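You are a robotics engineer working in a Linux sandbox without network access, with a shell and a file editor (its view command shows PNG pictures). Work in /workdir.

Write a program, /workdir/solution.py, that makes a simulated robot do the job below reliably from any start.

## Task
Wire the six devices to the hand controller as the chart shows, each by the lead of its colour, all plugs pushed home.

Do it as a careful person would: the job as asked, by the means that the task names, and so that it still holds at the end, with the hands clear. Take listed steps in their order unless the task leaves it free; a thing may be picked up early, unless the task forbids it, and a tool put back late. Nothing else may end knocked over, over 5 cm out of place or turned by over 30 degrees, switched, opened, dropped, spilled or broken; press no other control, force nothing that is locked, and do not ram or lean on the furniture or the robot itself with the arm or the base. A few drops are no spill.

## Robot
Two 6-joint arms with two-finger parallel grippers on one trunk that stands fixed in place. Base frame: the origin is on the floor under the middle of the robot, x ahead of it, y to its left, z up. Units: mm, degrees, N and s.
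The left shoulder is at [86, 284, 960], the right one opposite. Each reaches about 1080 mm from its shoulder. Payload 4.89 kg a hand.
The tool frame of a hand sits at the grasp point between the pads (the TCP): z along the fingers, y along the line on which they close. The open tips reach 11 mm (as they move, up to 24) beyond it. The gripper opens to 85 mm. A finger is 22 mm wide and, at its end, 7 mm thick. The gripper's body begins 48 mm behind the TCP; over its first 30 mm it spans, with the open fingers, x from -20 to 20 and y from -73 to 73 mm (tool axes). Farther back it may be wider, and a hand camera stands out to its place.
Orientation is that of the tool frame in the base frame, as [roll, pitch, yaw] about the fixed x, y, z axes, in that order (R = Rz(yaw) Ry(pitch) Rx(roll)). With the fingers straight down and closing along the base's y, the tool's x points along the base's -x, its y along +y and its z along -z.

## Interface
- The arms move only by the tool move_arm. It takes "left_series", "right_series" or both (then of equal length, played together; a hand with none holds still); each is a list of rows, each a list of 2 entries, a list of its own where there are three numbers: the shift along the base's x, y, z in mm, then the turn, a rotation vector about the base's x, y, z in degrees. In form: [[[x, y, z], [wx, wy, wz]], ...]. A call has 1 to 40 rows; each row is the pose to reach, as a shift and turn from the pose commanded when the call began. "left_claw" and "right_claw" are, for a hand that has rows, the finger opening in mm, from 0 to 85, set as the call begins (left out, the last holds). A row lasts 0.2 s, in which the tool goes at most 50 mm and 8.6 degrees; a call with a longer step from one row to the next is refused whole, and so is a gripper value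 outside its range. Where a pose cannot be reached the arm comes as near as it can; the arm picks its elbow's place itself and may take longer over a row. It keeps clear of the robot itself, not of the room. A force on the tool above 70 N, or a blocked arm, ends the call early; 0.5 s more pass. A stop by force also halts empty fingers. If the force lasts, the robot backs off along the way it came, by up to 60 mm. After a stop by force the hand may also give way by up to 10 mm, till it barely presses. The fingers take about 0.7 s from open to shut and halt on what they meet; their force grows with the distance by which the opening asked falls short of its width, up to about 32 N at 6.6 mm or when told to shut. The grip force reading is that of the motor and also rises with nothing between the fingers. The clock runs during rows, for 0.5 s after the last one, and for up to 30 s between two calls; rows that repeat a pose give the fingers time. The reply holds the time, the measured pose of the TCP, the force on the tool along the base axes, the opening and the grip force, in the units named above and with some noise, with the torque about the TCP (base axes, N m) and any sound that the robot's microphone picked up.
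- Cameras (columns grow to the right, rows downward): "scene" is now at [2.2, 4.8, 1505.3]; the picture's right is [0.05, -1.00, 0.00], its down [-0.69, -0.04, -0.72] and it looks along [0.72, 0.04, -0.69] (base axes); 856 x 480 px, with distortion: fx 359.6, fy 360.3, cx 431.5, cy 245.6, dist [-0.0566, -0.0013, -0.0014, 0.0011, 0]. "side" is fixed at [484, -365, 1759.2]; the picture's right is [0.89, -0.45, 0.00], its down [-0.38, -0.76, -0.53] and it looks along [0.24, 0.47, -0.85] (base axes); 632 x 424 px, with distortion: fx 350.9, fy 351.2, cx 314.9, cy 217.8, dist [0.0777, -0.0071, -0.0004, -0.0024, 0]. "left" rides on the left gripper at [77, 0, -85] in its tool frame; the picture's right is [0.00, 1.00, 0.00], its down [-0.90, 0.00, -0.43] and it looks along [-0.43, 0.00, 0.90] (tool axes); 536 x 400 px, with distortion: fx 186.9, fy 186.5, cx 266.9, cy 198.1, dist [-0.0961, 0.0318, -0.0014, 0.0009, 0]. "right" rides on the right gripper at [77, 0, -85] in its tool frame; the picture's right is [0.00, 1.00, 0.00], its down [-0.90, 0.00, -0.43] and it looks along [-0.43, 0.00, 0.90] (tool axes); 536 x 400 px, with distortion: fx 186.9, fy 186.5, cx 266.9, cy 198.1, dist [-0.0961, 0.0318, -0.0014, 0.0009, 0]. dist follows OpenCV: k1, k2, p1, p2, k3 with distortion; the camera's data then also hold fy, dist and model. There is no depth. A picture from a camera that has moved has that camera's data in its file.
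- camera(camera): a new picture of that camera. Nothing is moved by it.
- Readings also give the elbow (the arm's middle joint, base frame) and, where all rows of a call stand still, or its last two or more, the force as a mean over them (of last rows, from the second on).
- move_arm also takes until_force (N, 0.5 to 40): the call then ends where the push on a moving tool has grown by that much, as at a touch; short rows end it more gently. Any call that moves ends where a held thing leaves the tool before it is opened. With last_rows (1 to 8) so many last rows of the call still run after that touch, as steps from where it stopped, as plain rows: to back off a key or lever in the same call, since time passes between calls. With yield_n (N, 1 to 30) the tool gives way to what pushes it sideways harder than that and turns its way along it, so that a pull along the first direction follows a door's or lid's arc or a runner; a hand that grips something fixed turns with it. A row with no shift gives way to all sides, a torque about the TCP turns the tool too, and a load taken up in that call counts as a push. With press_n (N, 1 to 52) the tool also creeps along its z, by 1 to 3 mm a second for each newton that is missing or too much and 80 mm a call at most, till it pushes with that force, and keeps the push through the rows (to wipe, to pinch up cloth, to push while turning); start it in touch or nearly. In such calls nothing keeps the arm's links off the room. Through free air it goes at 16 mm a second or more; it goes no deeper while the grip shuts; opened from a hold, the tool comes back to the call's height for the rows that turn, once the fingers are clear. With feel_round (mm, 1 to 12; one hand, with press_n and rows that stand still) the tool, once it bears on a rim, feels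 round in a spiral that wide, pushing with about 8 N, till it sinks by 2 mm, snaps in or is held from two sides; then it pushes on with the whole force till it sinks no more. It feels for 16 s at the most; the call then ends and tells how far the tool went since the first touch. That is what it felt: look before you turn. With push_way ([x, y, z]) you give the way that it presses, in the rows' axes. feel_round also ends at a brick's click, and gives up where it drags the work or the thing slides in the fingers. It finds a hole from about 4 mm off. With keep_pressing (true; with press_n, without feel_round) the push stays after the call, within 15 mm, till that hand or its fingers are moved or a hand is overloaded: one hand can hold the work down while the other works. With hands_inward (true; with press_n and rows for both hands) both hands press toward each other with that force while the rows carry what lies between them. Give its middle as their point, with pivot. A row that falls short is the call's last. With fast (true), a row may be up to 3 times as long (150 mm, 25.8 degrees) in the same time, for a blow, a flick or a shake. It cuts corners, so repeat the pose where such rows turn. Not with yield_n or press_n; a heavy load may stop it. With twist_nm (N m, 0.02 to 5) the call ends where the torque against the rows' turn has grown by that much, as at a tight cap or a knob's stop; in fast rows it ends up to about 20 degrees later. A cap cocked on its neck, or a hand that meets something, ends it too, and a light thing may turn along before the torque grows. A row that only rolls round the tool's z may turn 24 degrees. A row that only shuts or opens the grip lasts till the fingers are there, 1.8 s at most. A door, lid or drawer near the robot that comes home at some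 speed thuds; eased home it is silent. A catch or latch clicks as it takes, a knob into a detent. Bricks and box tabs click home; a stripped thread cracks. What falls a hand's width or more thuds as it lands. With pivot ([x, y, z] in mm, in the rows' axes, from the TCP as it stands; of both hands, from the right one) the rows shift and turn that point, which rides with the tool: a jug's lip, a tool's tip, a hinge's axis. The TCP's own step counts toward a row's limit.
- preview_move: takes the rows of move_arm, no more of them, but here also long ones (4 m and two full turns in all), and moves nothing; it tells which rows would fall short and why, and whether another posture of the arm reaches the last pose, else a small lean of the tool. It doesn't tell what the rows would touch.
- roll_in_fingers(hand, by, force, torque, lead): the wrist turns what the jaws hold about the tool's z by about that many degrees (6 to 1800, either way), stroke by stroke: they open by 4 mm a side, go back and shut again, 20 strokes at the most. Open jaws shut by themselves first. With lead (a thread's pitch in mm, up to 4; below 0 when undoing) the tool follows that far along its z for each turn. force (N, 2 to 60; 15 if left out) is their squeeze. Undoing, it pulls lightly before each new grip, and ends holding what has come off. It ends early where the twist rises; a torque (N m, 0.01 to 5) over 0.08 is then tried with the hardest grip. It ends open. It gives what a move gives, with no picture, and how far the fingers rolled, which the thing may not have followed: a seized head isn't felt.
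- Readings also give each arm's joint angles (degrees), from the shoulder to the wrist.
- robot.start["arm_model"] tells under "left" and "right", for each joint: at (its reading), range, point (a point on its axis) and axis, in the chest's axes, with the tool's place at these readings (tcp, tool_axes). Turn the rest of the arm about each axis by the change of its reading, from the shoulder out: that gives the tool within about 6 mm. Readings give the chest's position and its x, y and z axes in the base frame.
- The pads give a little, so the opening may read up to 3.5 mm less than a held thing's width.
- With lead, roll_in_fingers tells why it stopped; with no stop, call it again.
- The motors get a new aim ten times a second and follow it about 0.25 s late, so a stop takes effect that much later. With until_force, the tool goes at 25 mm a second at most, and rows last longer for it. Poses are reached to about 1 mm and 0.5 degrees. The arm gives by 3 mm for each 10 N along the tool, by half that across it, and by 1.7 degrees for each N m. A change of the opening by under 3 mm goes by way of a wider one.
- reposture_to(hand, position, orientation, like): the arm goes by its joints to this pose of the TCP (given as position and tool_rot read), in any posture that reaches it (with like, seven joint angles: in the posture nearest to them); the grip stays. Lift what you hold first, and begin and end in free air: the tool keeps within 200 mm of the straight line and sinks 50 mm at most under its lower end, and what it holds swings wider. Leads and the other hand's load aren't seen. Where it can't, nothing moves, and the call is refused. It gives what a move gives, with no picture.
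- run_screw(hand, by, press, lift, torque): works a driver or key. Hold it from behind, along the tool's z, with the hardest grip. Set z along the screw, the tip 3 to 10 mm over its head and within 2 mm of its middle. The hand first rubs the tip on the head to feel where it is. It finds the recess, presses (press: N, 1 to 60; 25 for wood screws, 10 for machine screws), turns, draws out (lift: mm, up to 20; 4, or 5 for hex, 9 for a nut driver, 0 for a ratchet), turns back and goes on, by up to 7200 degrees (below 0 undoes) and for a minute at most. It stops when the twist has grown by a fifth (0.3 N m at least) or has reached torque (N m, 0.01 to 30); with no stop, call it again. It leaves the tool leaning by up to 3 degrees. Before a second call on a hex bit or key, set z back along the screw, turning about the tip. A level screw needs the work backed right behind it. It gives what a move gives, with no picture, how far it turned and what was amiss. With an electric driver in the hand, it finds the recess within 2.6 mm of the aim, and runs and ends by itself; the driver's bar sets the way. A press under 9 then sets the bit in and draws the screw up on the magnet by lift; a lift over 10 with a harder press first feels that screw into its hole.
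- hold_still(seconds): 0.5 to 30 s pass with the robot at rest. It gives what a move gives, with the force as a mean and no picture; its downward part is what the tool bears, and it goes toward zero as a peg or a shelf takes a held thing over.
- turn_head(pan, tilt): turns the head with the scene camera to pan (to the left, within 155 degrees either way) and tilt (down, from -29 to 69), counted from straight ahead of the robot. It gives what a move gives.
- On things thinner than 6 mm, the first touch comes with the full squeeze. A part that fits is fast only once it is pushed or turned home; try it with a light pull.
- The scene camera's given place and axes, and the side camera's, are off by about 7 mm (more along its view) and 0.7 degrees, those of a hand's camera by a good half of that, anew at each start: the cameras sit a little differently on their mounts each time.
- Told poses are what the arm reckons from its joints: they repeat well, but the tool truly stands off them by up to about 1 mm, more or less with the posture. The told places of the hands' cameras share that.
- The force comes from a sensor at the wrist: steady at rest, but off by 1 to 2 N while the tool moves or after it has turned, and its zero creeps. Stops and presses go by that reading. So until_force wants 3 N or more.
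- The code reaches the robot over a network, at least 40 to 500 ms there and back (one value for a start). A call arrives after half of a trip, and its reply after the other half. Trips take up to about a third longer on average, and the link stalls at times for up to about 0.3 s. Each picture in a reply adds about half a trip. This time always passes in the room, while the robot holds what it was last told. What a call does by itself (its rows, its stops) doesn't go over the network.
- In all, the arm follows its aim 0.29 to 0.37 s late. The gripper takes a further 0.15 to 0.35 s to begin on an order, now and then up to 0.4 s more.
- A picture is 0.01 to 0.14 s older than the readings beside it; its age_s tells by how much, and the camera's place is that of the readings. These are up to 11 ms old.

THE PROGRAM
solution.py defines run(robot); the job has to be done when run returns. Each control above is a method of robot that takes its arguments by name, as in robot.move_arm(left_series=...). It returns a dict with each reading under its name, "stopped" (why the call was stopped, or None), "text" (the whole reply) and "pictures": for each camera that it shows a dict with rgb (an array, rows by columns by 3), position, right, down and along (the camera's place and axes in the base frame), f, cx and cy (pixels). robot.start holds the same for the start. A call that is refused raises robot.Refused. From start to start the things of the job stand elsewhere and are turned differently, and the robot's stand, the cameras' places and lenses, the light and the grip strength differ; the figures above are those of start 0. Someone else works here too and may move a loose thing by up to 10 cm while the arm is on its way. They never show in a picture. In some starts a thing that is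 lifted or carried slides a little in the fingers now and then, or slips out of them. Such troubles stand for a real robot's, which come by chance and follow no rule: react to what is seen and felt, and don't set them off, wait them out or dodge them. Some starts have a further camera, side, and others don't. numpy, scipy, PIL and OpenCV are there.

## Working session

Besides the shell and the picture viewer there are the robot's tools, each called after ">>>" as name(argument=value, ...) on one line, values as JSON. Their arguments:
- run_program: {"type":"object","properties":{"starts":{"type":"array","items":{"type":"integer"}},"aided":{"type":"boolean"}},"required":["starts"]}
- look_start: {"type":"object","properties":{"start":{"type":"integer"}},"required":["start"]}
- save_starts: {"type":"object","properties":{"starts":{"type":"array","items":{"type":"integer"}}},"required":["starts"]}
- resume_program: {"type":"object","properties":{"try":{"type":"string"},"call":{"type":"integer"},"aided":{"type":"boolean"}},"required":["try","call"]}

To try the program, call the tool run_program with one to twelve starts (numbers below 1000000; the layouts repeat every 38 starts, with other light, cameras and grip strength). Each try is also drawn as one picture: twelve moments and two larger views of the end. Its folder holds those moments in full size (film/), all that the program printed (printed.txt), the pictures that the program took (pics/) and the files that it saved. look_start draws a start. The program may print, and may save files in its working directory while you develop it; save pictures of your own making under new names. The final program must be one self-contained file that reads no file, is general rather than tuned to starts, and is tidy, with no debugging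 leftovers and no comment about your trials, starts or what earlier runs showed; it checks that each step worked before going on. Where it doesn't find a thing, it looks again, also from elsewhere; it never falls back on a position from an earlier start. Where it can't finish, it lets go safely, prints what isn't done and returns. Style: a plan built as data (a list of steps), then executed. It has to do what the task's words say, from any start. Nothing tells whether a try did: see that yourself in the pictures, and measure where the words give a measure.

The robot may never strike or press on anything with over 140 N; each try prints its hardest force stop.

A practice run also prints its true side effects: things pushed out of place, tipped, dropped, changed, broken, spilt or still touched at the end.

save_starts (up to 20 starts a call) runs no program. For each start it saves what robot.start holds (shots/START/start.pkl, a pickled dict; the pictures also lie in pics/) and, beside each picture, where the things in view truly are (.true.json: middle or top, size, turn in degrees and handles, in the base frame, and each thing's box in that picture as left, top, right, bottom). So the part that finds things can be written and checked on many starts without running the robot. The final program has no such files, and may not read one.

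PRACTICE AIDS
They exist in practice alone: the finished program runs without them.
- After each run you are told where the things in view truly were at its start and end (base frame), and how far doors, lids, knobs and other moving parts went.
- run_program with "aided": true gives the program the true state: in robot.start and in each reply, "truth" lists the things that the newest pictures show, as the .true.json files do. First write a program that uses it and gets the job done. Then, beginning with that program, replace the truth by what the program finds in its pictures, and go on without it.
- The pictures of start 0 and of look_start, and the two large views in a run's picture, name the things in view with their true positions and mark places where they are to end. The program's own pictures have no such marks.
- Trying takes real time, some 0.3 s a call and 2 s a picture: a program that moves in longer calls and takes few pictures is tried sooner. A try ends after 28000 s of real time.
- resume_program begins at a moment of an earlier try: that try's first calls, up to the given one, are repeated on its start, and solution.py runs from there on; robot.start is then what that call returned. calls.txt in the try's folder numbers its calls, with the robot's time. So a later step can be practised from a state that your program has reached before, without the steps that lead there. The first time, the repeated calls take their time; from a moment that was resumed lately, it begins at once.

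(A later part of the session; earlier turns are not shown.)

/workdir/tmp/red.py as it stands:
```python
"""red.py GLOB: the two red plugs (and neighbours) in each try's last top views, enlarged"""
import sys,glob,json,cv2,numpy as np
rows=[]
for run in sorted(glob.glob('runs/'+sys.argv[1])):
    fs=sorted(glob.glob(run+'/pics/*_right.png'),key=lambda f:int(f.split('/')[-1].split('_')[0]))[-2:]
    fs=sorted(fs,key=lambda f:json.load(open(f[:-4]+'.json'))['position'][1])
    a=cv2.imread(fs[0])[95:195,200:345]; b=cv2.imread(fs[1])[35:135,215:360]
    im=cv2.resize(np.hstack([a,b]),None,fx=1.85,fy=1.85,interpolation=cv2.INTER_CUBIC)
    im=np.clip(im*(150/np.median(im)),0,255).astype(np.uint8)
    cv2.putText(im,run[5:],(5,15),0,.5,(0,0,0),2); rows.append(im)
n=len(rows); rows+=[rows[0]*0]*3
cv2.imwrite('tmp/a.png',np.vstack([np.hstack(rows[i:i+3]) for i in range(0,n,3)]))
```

>>> run_program(starts=[266,267,268,270,271,273,274,275,278,283,301,303], aided=false)

```text
start 266: the program ran to its end; ended at 841 s after 331 calls; force stops 0; side effects: none; picture: runs/037_start266/film.png
truly, at the start (base frame, mm): yellow lead middle [804.0, -214.0, 743.0]; yellow plug middle [898.0, -218.0, 746.0], turned -105.0 degrees; yellow plug middle [935.0, -263.0, 746.0], turned -98.0 degrees; blue lead middle [829.0, 420.0, 743.0]; blue plug middle [919.0, 423.0, 747.0], turned -76.0 degrees; blue plug middle [964.0, 469.0, 747.0], turned -76.0 degrees; white lead middle [823.0, 657.0, 742.0]; white plug middle [901.0, 615.0, 745.0], turned -105.0 degrees; white plug middle [963.0, 634.0, 745.0], turned -105.0 degrees; black lead middle [807.0, -159.0, 743.0]; black plug middle [883.0, -120.0, 745.0], turned -76.0 degrees; black plug middle [948.0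, -135.0, 745.0], turned -80.0 degrees; green lead middle [670.0, 521.0, 742.0]; green plug middle [760.0, 511.0, 746.0], turned -84.0 degrees; green plug middle [811.0, 550.0, 746.0], turned -84.0 degrees; red lead middle [656.0, -311.0, 742.0]
truly, at the end (base frame, mm): yellow lead middle [718.0, 264.0, 776.0]; yellow plug middle [777.0, 173.0, 772.0], turned -90.0 degrees; yellow plug middle [841.0, 340.0, 825.0], turned -90.0 degrees; blue lead middle [717.0, 281.0, 771.0]; blue plug middle [841.0, 264.0, 825.0], turned -90.0 degrees; blue plug middle [776.0, 265.0, 771.0], turned -90.0 degrees; white lead middle [721.0, 133.0, 772.0]; white plug middle [839.0, 188.0, 825.0], turned -90.0 degrees; white plug middle [774.0, 81.0, 771.0], turned -90.0 degrees; black lead middle [701.0, 153.0, 773.0]; black plug middle [775.0, 219.0, 772.0], turned -90.0 degrees; black plug middle [839.0, 112.0, 825.0], turned -90.0 degrees; green lead middle [706.0, 64.0, 773.0]; green plug middle [777.0, 35.0, 772.0], turned -90.0 degrees; green plug middle [841.0, 36.0, 825.0], turned -90.0 degrees; red lead middle [707.0, 32.0, 772.0]
All twelve plugs are home.

start 267: the program ran to its end; ended at 822 s after 330 calls; force stops 0; side effects: none; picture: runs/037_start267/film.png
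truly, at the start (base frame, mm): yellow lead middle [633.0, -459.0, 742.0]; yellow plug middle [714.0, -419.0, 746.0], turned -77.0 degrees; yellow plug middle [775.0, -439.0, 746.0], turned -77.0 degrees; blue lead middle [776.0, 236.0, 743.0]; blue plug middle [866.0, 239.0, 747.0], turned -75.0 degrees; blue plug middle [910.0, 286.0, 747.0], turned -75.0 degrees; white lead middle [736.0, 483.0, 742.0]; white plug middle [806.0, 429.0, 745.0], turned -114.0 degrees; white plug middle [870.0, 438.0, 745.0], turned -114.0 degrees; black lead middle [694.0, -355.0, 742.0]; black plug middle [776.0, -320.0, 745.0], turned -80.0 degrees; black plug middle [836.0, -344.0, 745.0], turned -80.0 degrees; green lead middle [679.0, 292.0, 742.0]; green plug middle [769.0, 293.0, 746.0], turned -76.0 degrees; green plug middle [815.0, 339.0, 746.0], turned -76.0 degrees; red lead middle [799.0, -528.0, 742.0]
truly, at the end (base frame, mm): yellow lead middle [708.0, 65.0, 783.0]; yellow plug middle [777.0, -27.0, 772.0], turned -90.0 degrees; yellow plug middle [841.0, 140.0, 825.0], turned -82.0 degrees; blue lead middle [717.0, 84.0, 771.0]; blue plug middle [841.0, 64.0, 825.0], turned -90.0 degrees; blue plug middle [777.0, 65.0, 772.0], turned -90.0 degrees; white lead middle [722.0, -65.0, 774.0]; white plug middle [838.0, -12.0, 825.0], turned -90.0 degrees; white plug middle [774.0, -119.0, 772.0], turned -90.0 degrees; black lead middle [701.0, -46.0, 774.0]; black plug middle [774.0, 19.0, 772.0], turned -90.0 degrees; black plug middle [838.0, -88.0, 825.0], turned -90.0 degrees; green lead middle [706.0, -136.0, 773.0]; green plug middle [777.0, -165.0, 772.0], turned -90.0 degrees; green plug middle [841.0, -164.0, 825.0], turned -90.0 degrees; red lead middle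 [706.0, -167.0, 772.0]
All twelve plugs are home.

start 268: the program ran to its end; ended at 817 s after 337 calls; force stops 0; side effects: none; picture: runs/037_start268/film.png
truly, at the start (base frame, mm): yellow lead middle [835.0, -452.0, 743.0]; yellow plug middle [914.0, -410.0, 746.0], turned -77.0 degrees; yellow plug middle [977.0, -428.0, 746.0], turned -75.0 degrees; blue lead middle [673.0, 220.0, 742.0]; blue plug middle [763.0, 219.0, 747.0], turned -78.0 degrees; blue plug middle [810.0, 264.0, 747.0], turned -78.0 degrees; white lead middle [702.0, 397.0, 742.0]; white plug middle [782.0, 360.0, 745.0], turned -102.0 degrees; white plug middle [843.0, 382.0, 745.0], turned -102.0 degrees; black lead middle [803.0, -371.0, 742.0]; black plug middle [874.0, -318.0, 745.0], turned -67.0 degrees; black plug middle [938.0, -328.0, 745.0], turned -67.0 degrees; green lead middle [753.0, 324.0, 742.0]; green plug middle [842.0, 305.0, 746.0], turned -89.0 degrees; green plug middle [897.0, 340.0, 746.0], turned -89.0 degrees; red lead middle [798.0, -482.0, 743.0]
truly, at the end (base frame, mm): yellow lead middle [721.0, 63.0, 776.0]; yellow plug middle [777.0, -27.0, 772.0], turned -90.0 degrees; yellow plug middle [841.0, 140.0, 825.0], turned -90.0 degrees; blue lead middle [704.0, 86.0, 771.0]; blue plug middle [777.0, 64.0, 772.0], turned -90.0 degrees; blue plug middle [841.0, 63.0, 825.0], turned -90.0 degrees; white lead middle [722.0, -65.0, 774.0]; white plug middle [838.0, -13.0, 825.0], turned -90.0 degrees; white plug middle [774.0, -119.0, 772.0], turned -90.0 degrees; black lead middle [701.0, -47.0, 773.0]; black plug middle [775.0, 19.0, 772.0], turned -90.0 degrees; black plug middle [838.0, -88.0, 825.0], turned -90.0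 degrees; green lead middle [706.0, -137.0, 773.0]; green plug middle [777.0, -165.0, 772.0], turned -90.0 degrees; green plug middle [841.0, -164.0, 825.0], turned -90.0 degrees; red lead middle [707.0, -168.0, 773.0]
All twelve plugs are home.

start 270: the program ran to its end; ended at 893 s after 346 calls; force stops 0; side effects: none; picture: runs/037_start270/film.png
truly, at the start (base frame, mm): yellow lead middle [697.0, -384.0, 742.0]; yellow plug middle [764.0, -324.0, 746.0], turned -60.0 degrees; yellow plug middle [828.0, -326.0, 746.0], turned -60.0 degrees; blue lead middle [679.0, 411.0, 742.0]; blue plug middle [749.0, 355.0, 747.0], turned -116.0 degrees; blue plug middle [813.0, 362.0, 747.0], turned -116.0 degrees; white lead middle [697.0, 508.0, 742.0]; white plug middle [780.0, 478.0, 745.0], turned -97.0 degrees; white plug middle [839.0, 505.0, 745.0], turned -97.0 degrees; black lead middle [625.0, -154.0, 742.0]; black plug middle [713.0, -160.0, 745.0], turned -107.0 degrees; black plug middle [756.0, -209.0, 745.0], turned -107.0 degrees; green lead middle [848.0, 375.0, 744.0]; green plug middle [927.0, 326.0, 746.0], turned -94.0 degrees; green plug middle [984.0, 356.0, 746.0], turned -94.0 degrees; red lead middle [872.0, -386.0, 742.0]
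truly, at the end (base frame, mm): yellow lead middle [718.0, 164.0, 778.0]; yellow plug middle [777.0, 73.0, 772.0], turned -90.0 degrees; yellow plug middle [841.0, 240.0, 825.0], turned -90.0 degrees; blue lead middle [704.0, 188.0, 773.0]; blue plug middle [777.0, 165.0, 772.0], turned -90.0 degrees; blue plug middle [840.0, 164.0, 825.0], turned -90.0 degrees; white lead middle [726.0, 53.0, 778.0]; white plug middle [839.0, 88.0, 825.0], turned -90.0 degrees; white plug middle [774.0, -19.0, 772.0], turned -90.0 degrees; black lead middle [701.0, 55.0, 773.0]; black plug middle [775.0, 119.0, 772.0], turned -90.0 degrees; black plug middle [838.0, 12.0, 825.0], turned -90.0 degrees; green lead middle [735.0, -27.0, 764.0]; green plug middle [841.0, -64.0, 825.0], turned -90.0 degrees; green plug middle [777.0, -65.0, 772.0], turned -90.0 degrees; red lead middle [707.0, -68.0, 772.0]
All twelve plugs are home.

start 271: the program ran to its end; ended at 858 s after 352 calls; force stops 0; side effects: none; picture: runs/037_start271/film.png
truly, at the start (base frame, mm): yellow lead middle [876.0, -400.0, 744.0]; yellow plug middle [954.0, -361.0, 746.0], turned -68.0 degrees; yellow plug middle [1018.0, -372.0, 746.0], turned -68.0 degrees; blue lead middle [751.0, 345.0, 743.0]; blue plug middle [832.0, 304.0, 747.0], turned -104.0 degrees; blue plug middle [893.0, 324.0, 747.0], turned -104.0 degrees; white lead middle [771.0, 439.0, 744.0]; white plug middle [863.0, 426.0, 746.0], turned -84.0 degrees; white plug middle [906.0, 467.0, 745.0], turned -93.0 degrees; black lead middle [867.0, -368.0, 742.0]; black plug middle [929.0, -300.0, 745.0], turned -52.0 degrees; black plug middle [986.0, -297.0, 745.0], turned -52.0 degrees; green lead middle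 [752.0, 417.0, 744.0]; green plug middle [828.0, 370.0, 746.0], turned -107.0 degrees; green plug middle [894.0, 388.0, 746.0], turned -108.0 degrees; red lead middle [817.0, -472.0, 742.0]
truly, at the end (base frame, mm): yellow lead middle [767.0, 113.0, 779.0]; yellow plug middle [827.0, 23.0, 772.0], turned -90.0 degrees; yellow plug middle [891.0, 190.0, 825.0], turned -90.0 degrees; blue lead middle [753.0, 135.0, 773.0]; blue plug middle [827.0, 114.0, 772.0], turned -90.0 degrees; blue plug middle [891.0, 114.0, 825.0], turned -90.0 degrees; white lead middle [771.0, -18.0, 774.0]; white plug middle [888.0, 37.0, 825.0], turned -90.0 degrees; white plug middle [824.0, -69.0, 772.0], turned -90.0 degrees; black lead middle [751.0, 3.0, 776.0]; black plug middle [825.0, 69.0, 772.0], turned -90.0 degrees; black plug middle [888.0, -38.0, 826.0], turned -90.0 degrees; green lead middle [760.0, -98.0, 769.0]; green plug middle [827.0, -115.0, 772.0], turned -90.0 degrees; green plug middle [891.0, -114.0, 825.0], turned -90.0 degrees; red lead middle [756.0, -111.0, 775.0]
the blue lead to FORCE SENSOR: something is in the way of the fingers at the blue plug
All twelve plugs are home.

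start 273: the program ran to its end; ended at 803 s after 327 calls; force stops 0; side effects: none; picture: runs/037_start273/film.png
truly, at the start (base frame, mm): yellow lead middle [757.0, -489.0, 745.0]; yellow plug middle [826.0, -429.0, 746.0], turned -72.0 degrees; yellow plug middle [888.0, -444.0, 746.0], turned -72.0 degrees; blue lead middle [655.0, 267.0, 744.0]; blue plug middle [732.0, 223.0, 747.0], turned -110.0 degrees; blue plug middle [795.0, 232.0, 747.0], turned -107.0 degrees; white lead middle [698.0, 388.0, 742.0]; white plug middle [786.0, 386.0, 745.0], turned -78.0 degrees; white plug middle [833.0, 431.0, 745.0], turned -78.0 degrees; black lead middle [764.0, -395.0, 742.0]; black plug middle [849.0, -365.0, 745.0], turned -80.0 degrees; black plug middle [904.0, -391.0, 745.0], turned -81.0 degrees; green lead middle [683.0, 309.0, 742.0]; green plug middle [774.0, 297.0, 746.0], turned -86.0 degrees; green plug middle [823.0, 338.0, 746.0], turned -85.0 degrees; red lead middle [682.0, -454.0, 742.0]
truly, at the end (base frame, mm): yellow lead middle [721.0, 61.0, 781.0]; yellow plug middle [777.0, -27.0, 772.0], turned -90.0 degrees; yellow plug middle [841.0, 140.0, 825.0], turned -90.0 degrees; blue lead middle [705.0, 88.0, 771.0]; blue plug middle [777.0, 65.0, 772.0], turned -90.0 degrees; blue plug middle [840.0, 64.0, 825.0], turned -90.0 degrees; white lead middle [721.0, -66.0, 775.0]; white plug middle [838.0, -13.0, 825.0], turned -90.0 degrees; white plug middle [774.0, -119.0, 772.0], turned -90.0 degrees; black lead middle [701.0, -47.0, 775.0]; black plug middle [775.0, 19.0, 772.0], turned -90.0 degrees; black plug middle [838.0, -88.0, 826.0], turned -90.0 degrees; green lead middle [704.0, -144.0, 771.0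]; green plug middle [777.0, -165.0, 772.0], turned -90.0 degrees; green plug middle [841.0, -164.0, 825.0], turned -90.0 degrees; red lead middle [707.0, -162.0, 776.0]
All twelve plugs are home.

start 274: the program ran to its end; ended at 805 s after 345 calls; force stops 0; side effects: none; picture: runs/037_start274/film.png
truly, at the start (base frame, mm): yellow lead middle [663.0, -436.0, 744.0]; yellow plug middle [727.0, -371.0, 746.0], turned -58.0 degrees; yellow plug middle [796.0, -379.0, 746.0], turned -62.0 degrees; blue lead middle [650.0, 259.0, 742.0]; blue plug middle [735.0, 230.0, 747.0], turned -96.0 degrees; blue plug middle [793.0, 257.0, 747.0], turned -96.0 degrees; white lead middle [754.0, 533.0, 742.0]; white plug middle [818.0, 472.0, 745.0], turned -121.0 degrees; white plug middle [883.0, 473.0, 745.0], turned -121.0 degrees; black lead middle [841.0, -301.0, 742.0]; black plug middle [929.0, -300.0, 745.0], turned -103.0 degrees; black plug middle [975.0, -345.0, 745.0], turned -103.0 degrees; green lead middle [822.0, 434.0, 742.0]; green plug middle [885.0, 370.0, 746.0], turned -127.0 degrees; green plug middle [949.0, 364.0, 746.0], turned -127.0 degrees; red lead middle [689.0, -460.0, 744.0]
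truly, at the end (base frame, mm): yellow lead middle [727.0, 103.0, 776.0]; yellow plug middle [777.0, 23.0, 772.0], turned -90.0 degrees; yellow plug middle [841.0, 190.0, 825.0], turned -90.0 degrees; blue lead middle [711.0, 82.0, 775.0]; blue plug middle [777.0, 115.0, 772.0], turned -90.0 degrees; blue plug middle [841.0, 114.0, 825.0], turned -90.0 degrees; white lead middle [726.0, 23.0, 778.0]; white plug middle [838.0, 38.0, 824.0], turned -90.0 degrees; white plug middle [774.0, -69.0, 771.0], turned -90.0 degrees; black lead middle [716.0, -8.0, 780.0]; black plug middle [838.0, -38.0, 826.0], turned -90.0 degrees; black plug middle [775.0, 69.0, 772.0], turned -90.0 degrees; green lead middle [708.0, -91.0, 769.0]; green plug middle [777.0, -115.0, 772.0], turned -90.0 degrees; green plug middle [841.0, -114.0, 825.0], turned -145.0 degrees; red lead middle [706.0, -115.0, 774.0]
the white lead to PALM: the left hand was stopped: stopped in row 11 (left hand): the held thing left the tool; the commanded pose is now the measured one
All twelve plugs are home.

start 275: the program ran to its end; ended at 781 s after 330 calls; force stops 0; side effects: none; picture: runs/037_start275/film.png
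truly, at the start (base frame, mm): yellow lead middle [727.0, -406.0, 742.0]; yellow plug middle [807.0, -364.0, 746.0], turned -74.0 degrees; yellow plug middle [869.0, -382.0, 746.0], turned -74.0 degrees; blue lead middle [647.0, 320.0, 742.0]; blue plug middle [735.0, 301.0, 747.0], turned -90.0 degrees; blue plug middle [790.0, 336.0, 747.0], turned -90.0 degrees; white lead middle [617.0, 461.0, 741.0]; white plug middle [704.0, 446.0, 745.0], turned -88.0 degrees; white plug middle [757.0, 482.0, 745.0], turned -87.0 degrees; black lead middle [773.0, -297.0, 742.0]; black plug middle [860.0, -285.0, 745.0], turned -95.0 degrees; black plug middle [912.0, -324.0, 745.0], turned -95.0 degrees; green lead middle [704.0, 415.0, 742.0]; green plug middle [793.0, 403.0, 746.0], turned -86.0 degrees; green plug middle [846.0, 441.0, 746.0], turned -86.0 degrees; red lead middle [792.0, -478.0, 742.0]
truly, at the end (base frame, mm): yellow lead middle [720.0, 112.0, 777.0]; yellow plug middle [777.0, 23.0, 772.0], turned -90.0 degrees; yellow plug middle [841.0, 190.0, 825.0], turned -90.0 degrees; blue lead middle [704.0, 135.0, 772.0]; blue plug middle [777.0, 114.0, 772.0], turned -90.0 degrees; blue plug middle [841.0, 114.0, 825.0], turned -90.0 degrees; white lead middle [731.0, 21.0, 784.0]; white plug middle [838.0, 38.0, 825.0], turned -90.0 degrees; white plug middle [774.0, -69.0, 772.0], turned -90.0 degrees; black lead middle [725.0, -20.0, 777.0]; black plug middle [838.0, -38.0, 827.0], turned -90.0 degrees; black plug middle [775.0, 69.0, 772.0], turned -90.0 degrees; green lead middle [709.0, -100.0, 769.0]; green plug middle [777.0, -115.0, 772.0], turned -90.0 degrees; green plug middle [841.0, -114.0, 825.0], turned -90.0 degrees; red lead middle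 [705.0, -109.0, 776.0]
All twelve plugs are home.

start 278: the program ran to its end; ended at 879 s after 352 calls; force stops 0; side effects: none; picture: runs/037_start278/film.png
truly, at the start (base frame, mm): yellow lead middle [675.0, -508.0, 742.0]; yellow plug middle [751.0, -458.0, 746.0], turned -69.0 degrees; yellow plug middle [814.0, -470.0, 746.0], turned -69.0 degrees; blue lead middle [708.0, 269.0, 743.0]; blue plug middle [772.0, 208.0, 747.0], turned -120.0 degrees; blue plug middle [836.0, 203.0, 747.0], turned -124.0 degrees; white lead middle [678.0, 313.0, 745.0]; white plug middle [764.0, 325.0, 746.0], turned -63.0 degrees; white plug middle [802.0, 386.0, 745.0], turned -69.0 degrees; black lead middle [807.0, -388.0, 742.0]; black plug middle [895.0, -390.0, 745.0], turned -104.0 degrees; black plug middle [940.0, -436.0, 745.0], turned -104.0 degrees; green lead middle [716.0, 280.0, 745.0]; green plug middle [804.0, 264.0, 747.0], turned -86.0 degrees; green plug middle [860.0, 297.0, 746.0], turned -88.0 degrees; red lead middle [730.0, -638.0, 742.0]
truly, at the end (base frame, mm): yellow lead middle [708.0, 17.0, 783.0]; yellow plug middle [777.0, -77.0, 772.0], turned -90.0 degrees; yellow plug middle [841.0, 90.0, 825.0], turned -92.0 degrees; blue lead middle [705.0, 39.0, 772.0]; blue plug middle [776.0, 15.0, 772.0], turned -90.0 degrees; blue plug middle [841.0, 14.0, 825.0], turned -90.0 degrees; white lead middle [719.0, -117.0, 775.0]; white plug middle [838.0, -62.0, 825.0], turned -90.0 degrees; white plug middle [774.0, -169.0, 772.0], turned -90.0 degrees; black lead middle [727.0, -120.0, 775.0]; black plug middle [838.0, -138.0, 827.0], turned -90.0 degrees; black plug middle [774.0, -31.0, 772.0], turned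 -90.0 degrees; green lead middle [711.0, -198.0, 767.0]; green plug middle [777.0, -215.0, 772.0], turned -90.0 degrees; green plug middle [841.0, -214.0, 825.0], turned -90.0 degrees; red lead middle [707.0, -209.0, 773.0]
All twelve plugs are home.

start 283: the program ran to its end; ended at 885 s after 333 calls; force stops 0; side effects: none; picture: runs/037_start283/film.png
truly, at the start (base frame, mm): yellow lead middle [759.0, -329.0, 744.0]; yellow plug middle [851.0, -329.0, 746.0], turned -117.0 degrees; yellow plug middle [885.0, -384.0, 746.0], turned -117.0 degrees; blue lead middle [771.0, 241.0, 743.0]; blue plug middle [861.0, 249.0, 747.0], turned -72.0 degrees; blue plug middle [903.0, 299.0, 747.0], turned -72.0 degrees; white lead middle [628.0, 460.0, 742.0]; white plug middle [692.0, 399.0, 745.0], turned -121.0 degrees; white plug middle [756.0, 400.0, 745.0], turned -121.0 degrees; black lead middle [653.0, -257.0, 742.0]; black plug middle [740.0, -272.0, 745.0], turned -113.0 degrees; black plug middle [777.0, -325.0, 745.0], turned -113.0 degrees; green lead middle [642.0, 348.0, 742.0]; green plug middle [724.0, 311.0, 746.0], turned -102.0 degrees; green plug middle [785.0, 333.0, 746.0], turned -102.0 degrees; red lead middle [761.0, -471.0, 742.0]
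truly, at the end (base frame, mm): yellow lead middle [735.0, 44.0, 782.0]; yellow plug middle [841.0, 140.0, 825.0], turned -90.0 degrees; yellow plug middle [777.0, -27.0, 772.0], turned -90.0 degrees; blue lead middle [720.0, 86.0, 769.0]; blue plug middle [841.0, 64.0, 825.0], turned -90.0 degrees; blue plug middle [777.0, 64.0, 772.0], turned -90.0 degrees; white lead middle [729.0, -32.0, 782.0]; white plug middle [838.0, -13.0, 825.0], turned -90.0 degrees; white plug middle [774.0, -119.0, 772.0], turned -90.0 degrees; black lead middle [702.0, -41.0, 772.0]; black plug middle [775.0, 19.0, 772.0], turned -90.0 degrees; black plug middle [838.0, -88.0, 825.0], turned -90.0 degrees; green lead middle [706.0, -135.0, 774.0]; green plug middle [777.0, -165.0, 772.0], turned -90.0 degrees; green plug middle [841.0, -164.0, 825.0], turned -90.0 degrees; red lead middle [706.0, -167.0, 772.0]
All twelve plugs are home.

start 301: the program ran to its end; ended at 949 s after 341 calls; force stops 0; side effects: none; picture: runs/037_start301/film.png
truly, at the start (base frame, mm): yellow lead middle [829.0, -352.0, 743.0]; yellow plug middle [921.0, -342.0, 746.0], turned -110.0 degrees; yellow plug middle [961.0, -392.0, 746.0], turned -110.0 degrees; blue lead middle [652.0, 284.0, 742.0]; blue plug middle [742.0, 282.0, 747.0], turned -79.0 degrees; blue plug middle [789.0, 326.0, 747.0], turned -79.0 degrees; white lead middle [657.0, 407.0, 742.0]; white plug middle [744.0, 422.0, 745.0], turned -67.0 degrees; white plug middle [781.0, 475.0, 745.0], turned -67.0 degrees; black lead middle [618.0, -278.0, 741.0]; black plug middle [704.0, -256.0, 745.0], turned -88.0 degrees; black plug middle [759.0, -288.0, 745.0], turned -88.0 degrees; green lead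 middle [714.0, 367.0, 742.0]; green plug middle [805.0, 367.0, 746.0], turned -78.0 degrees; green plug middle [851.0, 412.0, 746.0], turned -78.0 degrees; red lead middle [784.0, -420.0, 742.0]
truly, at the end (base frame, mm): yellow lead middle [719.0, 111.0, 782.0]; yellow plug middle [777.0, 23.0, 772.0], turned -90.0 degrees; yellow plug middle [841.0, 190.0, 825.0], turned -90.0 degrees; blue lead middle [703.0, 134.0, 773.0]; blue plug middle [777.0, 114.0, 772.0], turned -90.0 degrees; blue plug middle [841.0, 114.0, 825.0], turned -90.0 degrees; white lead middle [722.0, -15.0, 775.0]; white plug middle [838.0, 37.0, 825.0], turned -90.0 degrees; white plug middle [774.0, -69.0, 772.0], turned -90.0 degrees; black lead middle [701.0, 3.0, 774.0]; black plug middle [775.0, 69.0, 772.0], turned -90.0 degrees; black plug middle [838.0, -38.0, 825.0], turned -90.0 degrees; green lead middle [706.0, -86.0, 773.0]; green plug middle [777.0, -115.0, 772.0], turned -90.0 degrees; green plug middle [841.0, -114.0, 825.0], turned -90.0 degrees; red lead middle [706.0, -117.0, 772.0]
All twelve plugs are home.

start 303: the program ran to its end; ended at 872 s after 352 calls; force stops 0; side effects: none; picture: runs/037_start303/film.png
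truly, at the start (base frame, mm): yellow lead middle [749.0, -374.0, 742.0]; yellow plug middle [836.0, -350.0, 746.0], turned -87.0 degrees; yellow plug middle [892.0, -381.0, 746.0], turned -87.0 degrees; blue lead middle [688.0, 291.0, 743.0]; blue plug middle [752.0, 227.0, 747.0], turned -123.0 degrees; blue plug middle [816.0, 226.0, 747.0], turned -123.0 degrees; white lead middle [774.0, 466.0, 742.0]; white plug middle [836.0, 402.0, 745.0], turned -123.0 degrees; white plug middle [900.0, 401.0, 745.0], turned -123.0 degrees; black lead middle [621.0, -286.0, 742.0]; black plug middle [709.0, -289.0, 745.0], turned -105.0 degrees; black plug middle [754.0, -336.0, 745.0], turned -105.0 degrees; green lead middle [781.0, 330.0, 742.0]; green plug middle [870.0, 310.0, 746.0], turned -90.0 degrees; green plug middle [925.0, 344.0, 746.0], turned -90.0 degrees; red lead middle [843.0, -460.0, 742.0]
truly, at the end (base frame, mm): yellow lead middle [720.0, 63.0, 776.0]; yellow plug middle [777.0, -27.0, 772.0], turned -90.0 degrees; yellow plug middle [841.0, 140.0, 825.0], turned -90.0 degrees; blue lead middle [704.0, 86.0, 771.0]; blue plug middle [777.0, 65.0, 772.0], turned -90.0 degrees; blue plug middle [841.0, 63.0, 825.0], turned -90.0 degrees; white lead middle [722.0, -66.0, 774.0]; white plug middle [838.0, -13.0, 825.0], turned -90.0 degrees; white plug middle [774.0, -119.0, 772.0], turned -90.0 degrees; black lead middle [701.0, -46.0, 773.0]; black plug middle [774.0, 19.0, 772.0], turned -90.0 degrees; black plug middle [838.0, -89.0, 824.0], turned -90.0 degrees; green lead middle [706.0, -135.0, 773.0]; green plug middle [777.0, -165.0, 772.0], turned -90.0 degrees; green plug middle [841.0, -164.0, 825.0], turned -90.0 degrees; red lead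 middle [706.0, -168.0, 772.0]
RING LIGHT: the plug did not go home in RING LIGHT
All twelve plugs are home.
```

```bash
cd /workdir && python tmp/red.py '037_*' && for r in runs/037_*; do echo "$r: $(cat $r/printed.txt | tr '\n' '|' | cut -c1-200)"; done; cmp solution.py runs/037_start266/solution.py && echo same file; python - <<'EOF'
import glob,cv2,numpy as np
ims=[]
for s in (275,278,274,303):
    fs=sorted(glob.glob(f'/workdir/runs/037_start{s}/pics/*_right.png'),key=lambda f:int(f.split('/')[-1].split('_')[0]))
    row=[]
    import json
    # the low front view and the last top view over the black device plug
    for f in fs[-3:]:
        im=cv2.imread(f)[20:260,110:430]; im=cv2.resize(im,None,fx=1.6,fy=1.6,interpolation=cv2.INTER_CUBIC); cv2.putText(im,f'{s} '+f.split('/')[-1],(5,15),0,.5,(0,0,0),2); row.append(im)
    ims.append(np.hstack(row))
cv2.imwrite('/workdir/tmp/b.png',np.vstack(ims[:3]))
EOF
```

```text
runs/037_start266: All twelve plugs are home.|
runs/037_start267: All twelve plugs are home.|
runs/037_start268: All twelve plugs are home.|
runs/037_start270: All twelve plugs are home.|
runs/037_start271: the blue lead to FORCE SENSOR: something is in the way of the fingers at the blue plug|All twelve plugs are home.|
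runs/037_start273: All twelve plugs are home.|
runs/037_start274: the white lead to PALM: the left hand was stopped: stopped in row 11 (left hand): the held thing left the tool; the commanded pose is now the measured one|All twelve plugs are home.|
runs/037_start275: All twelve plugs are home.|
runs/037_start278: All twelve plugs are home.|
runs/037_start283: All twelve plugs are home.|
runs/037_start301: All twelve plugs are home.|
runs/037_start303: RING LIGHT: the plug did not go home in RING LIGHT|All twelve plugs are home.|
same file
```

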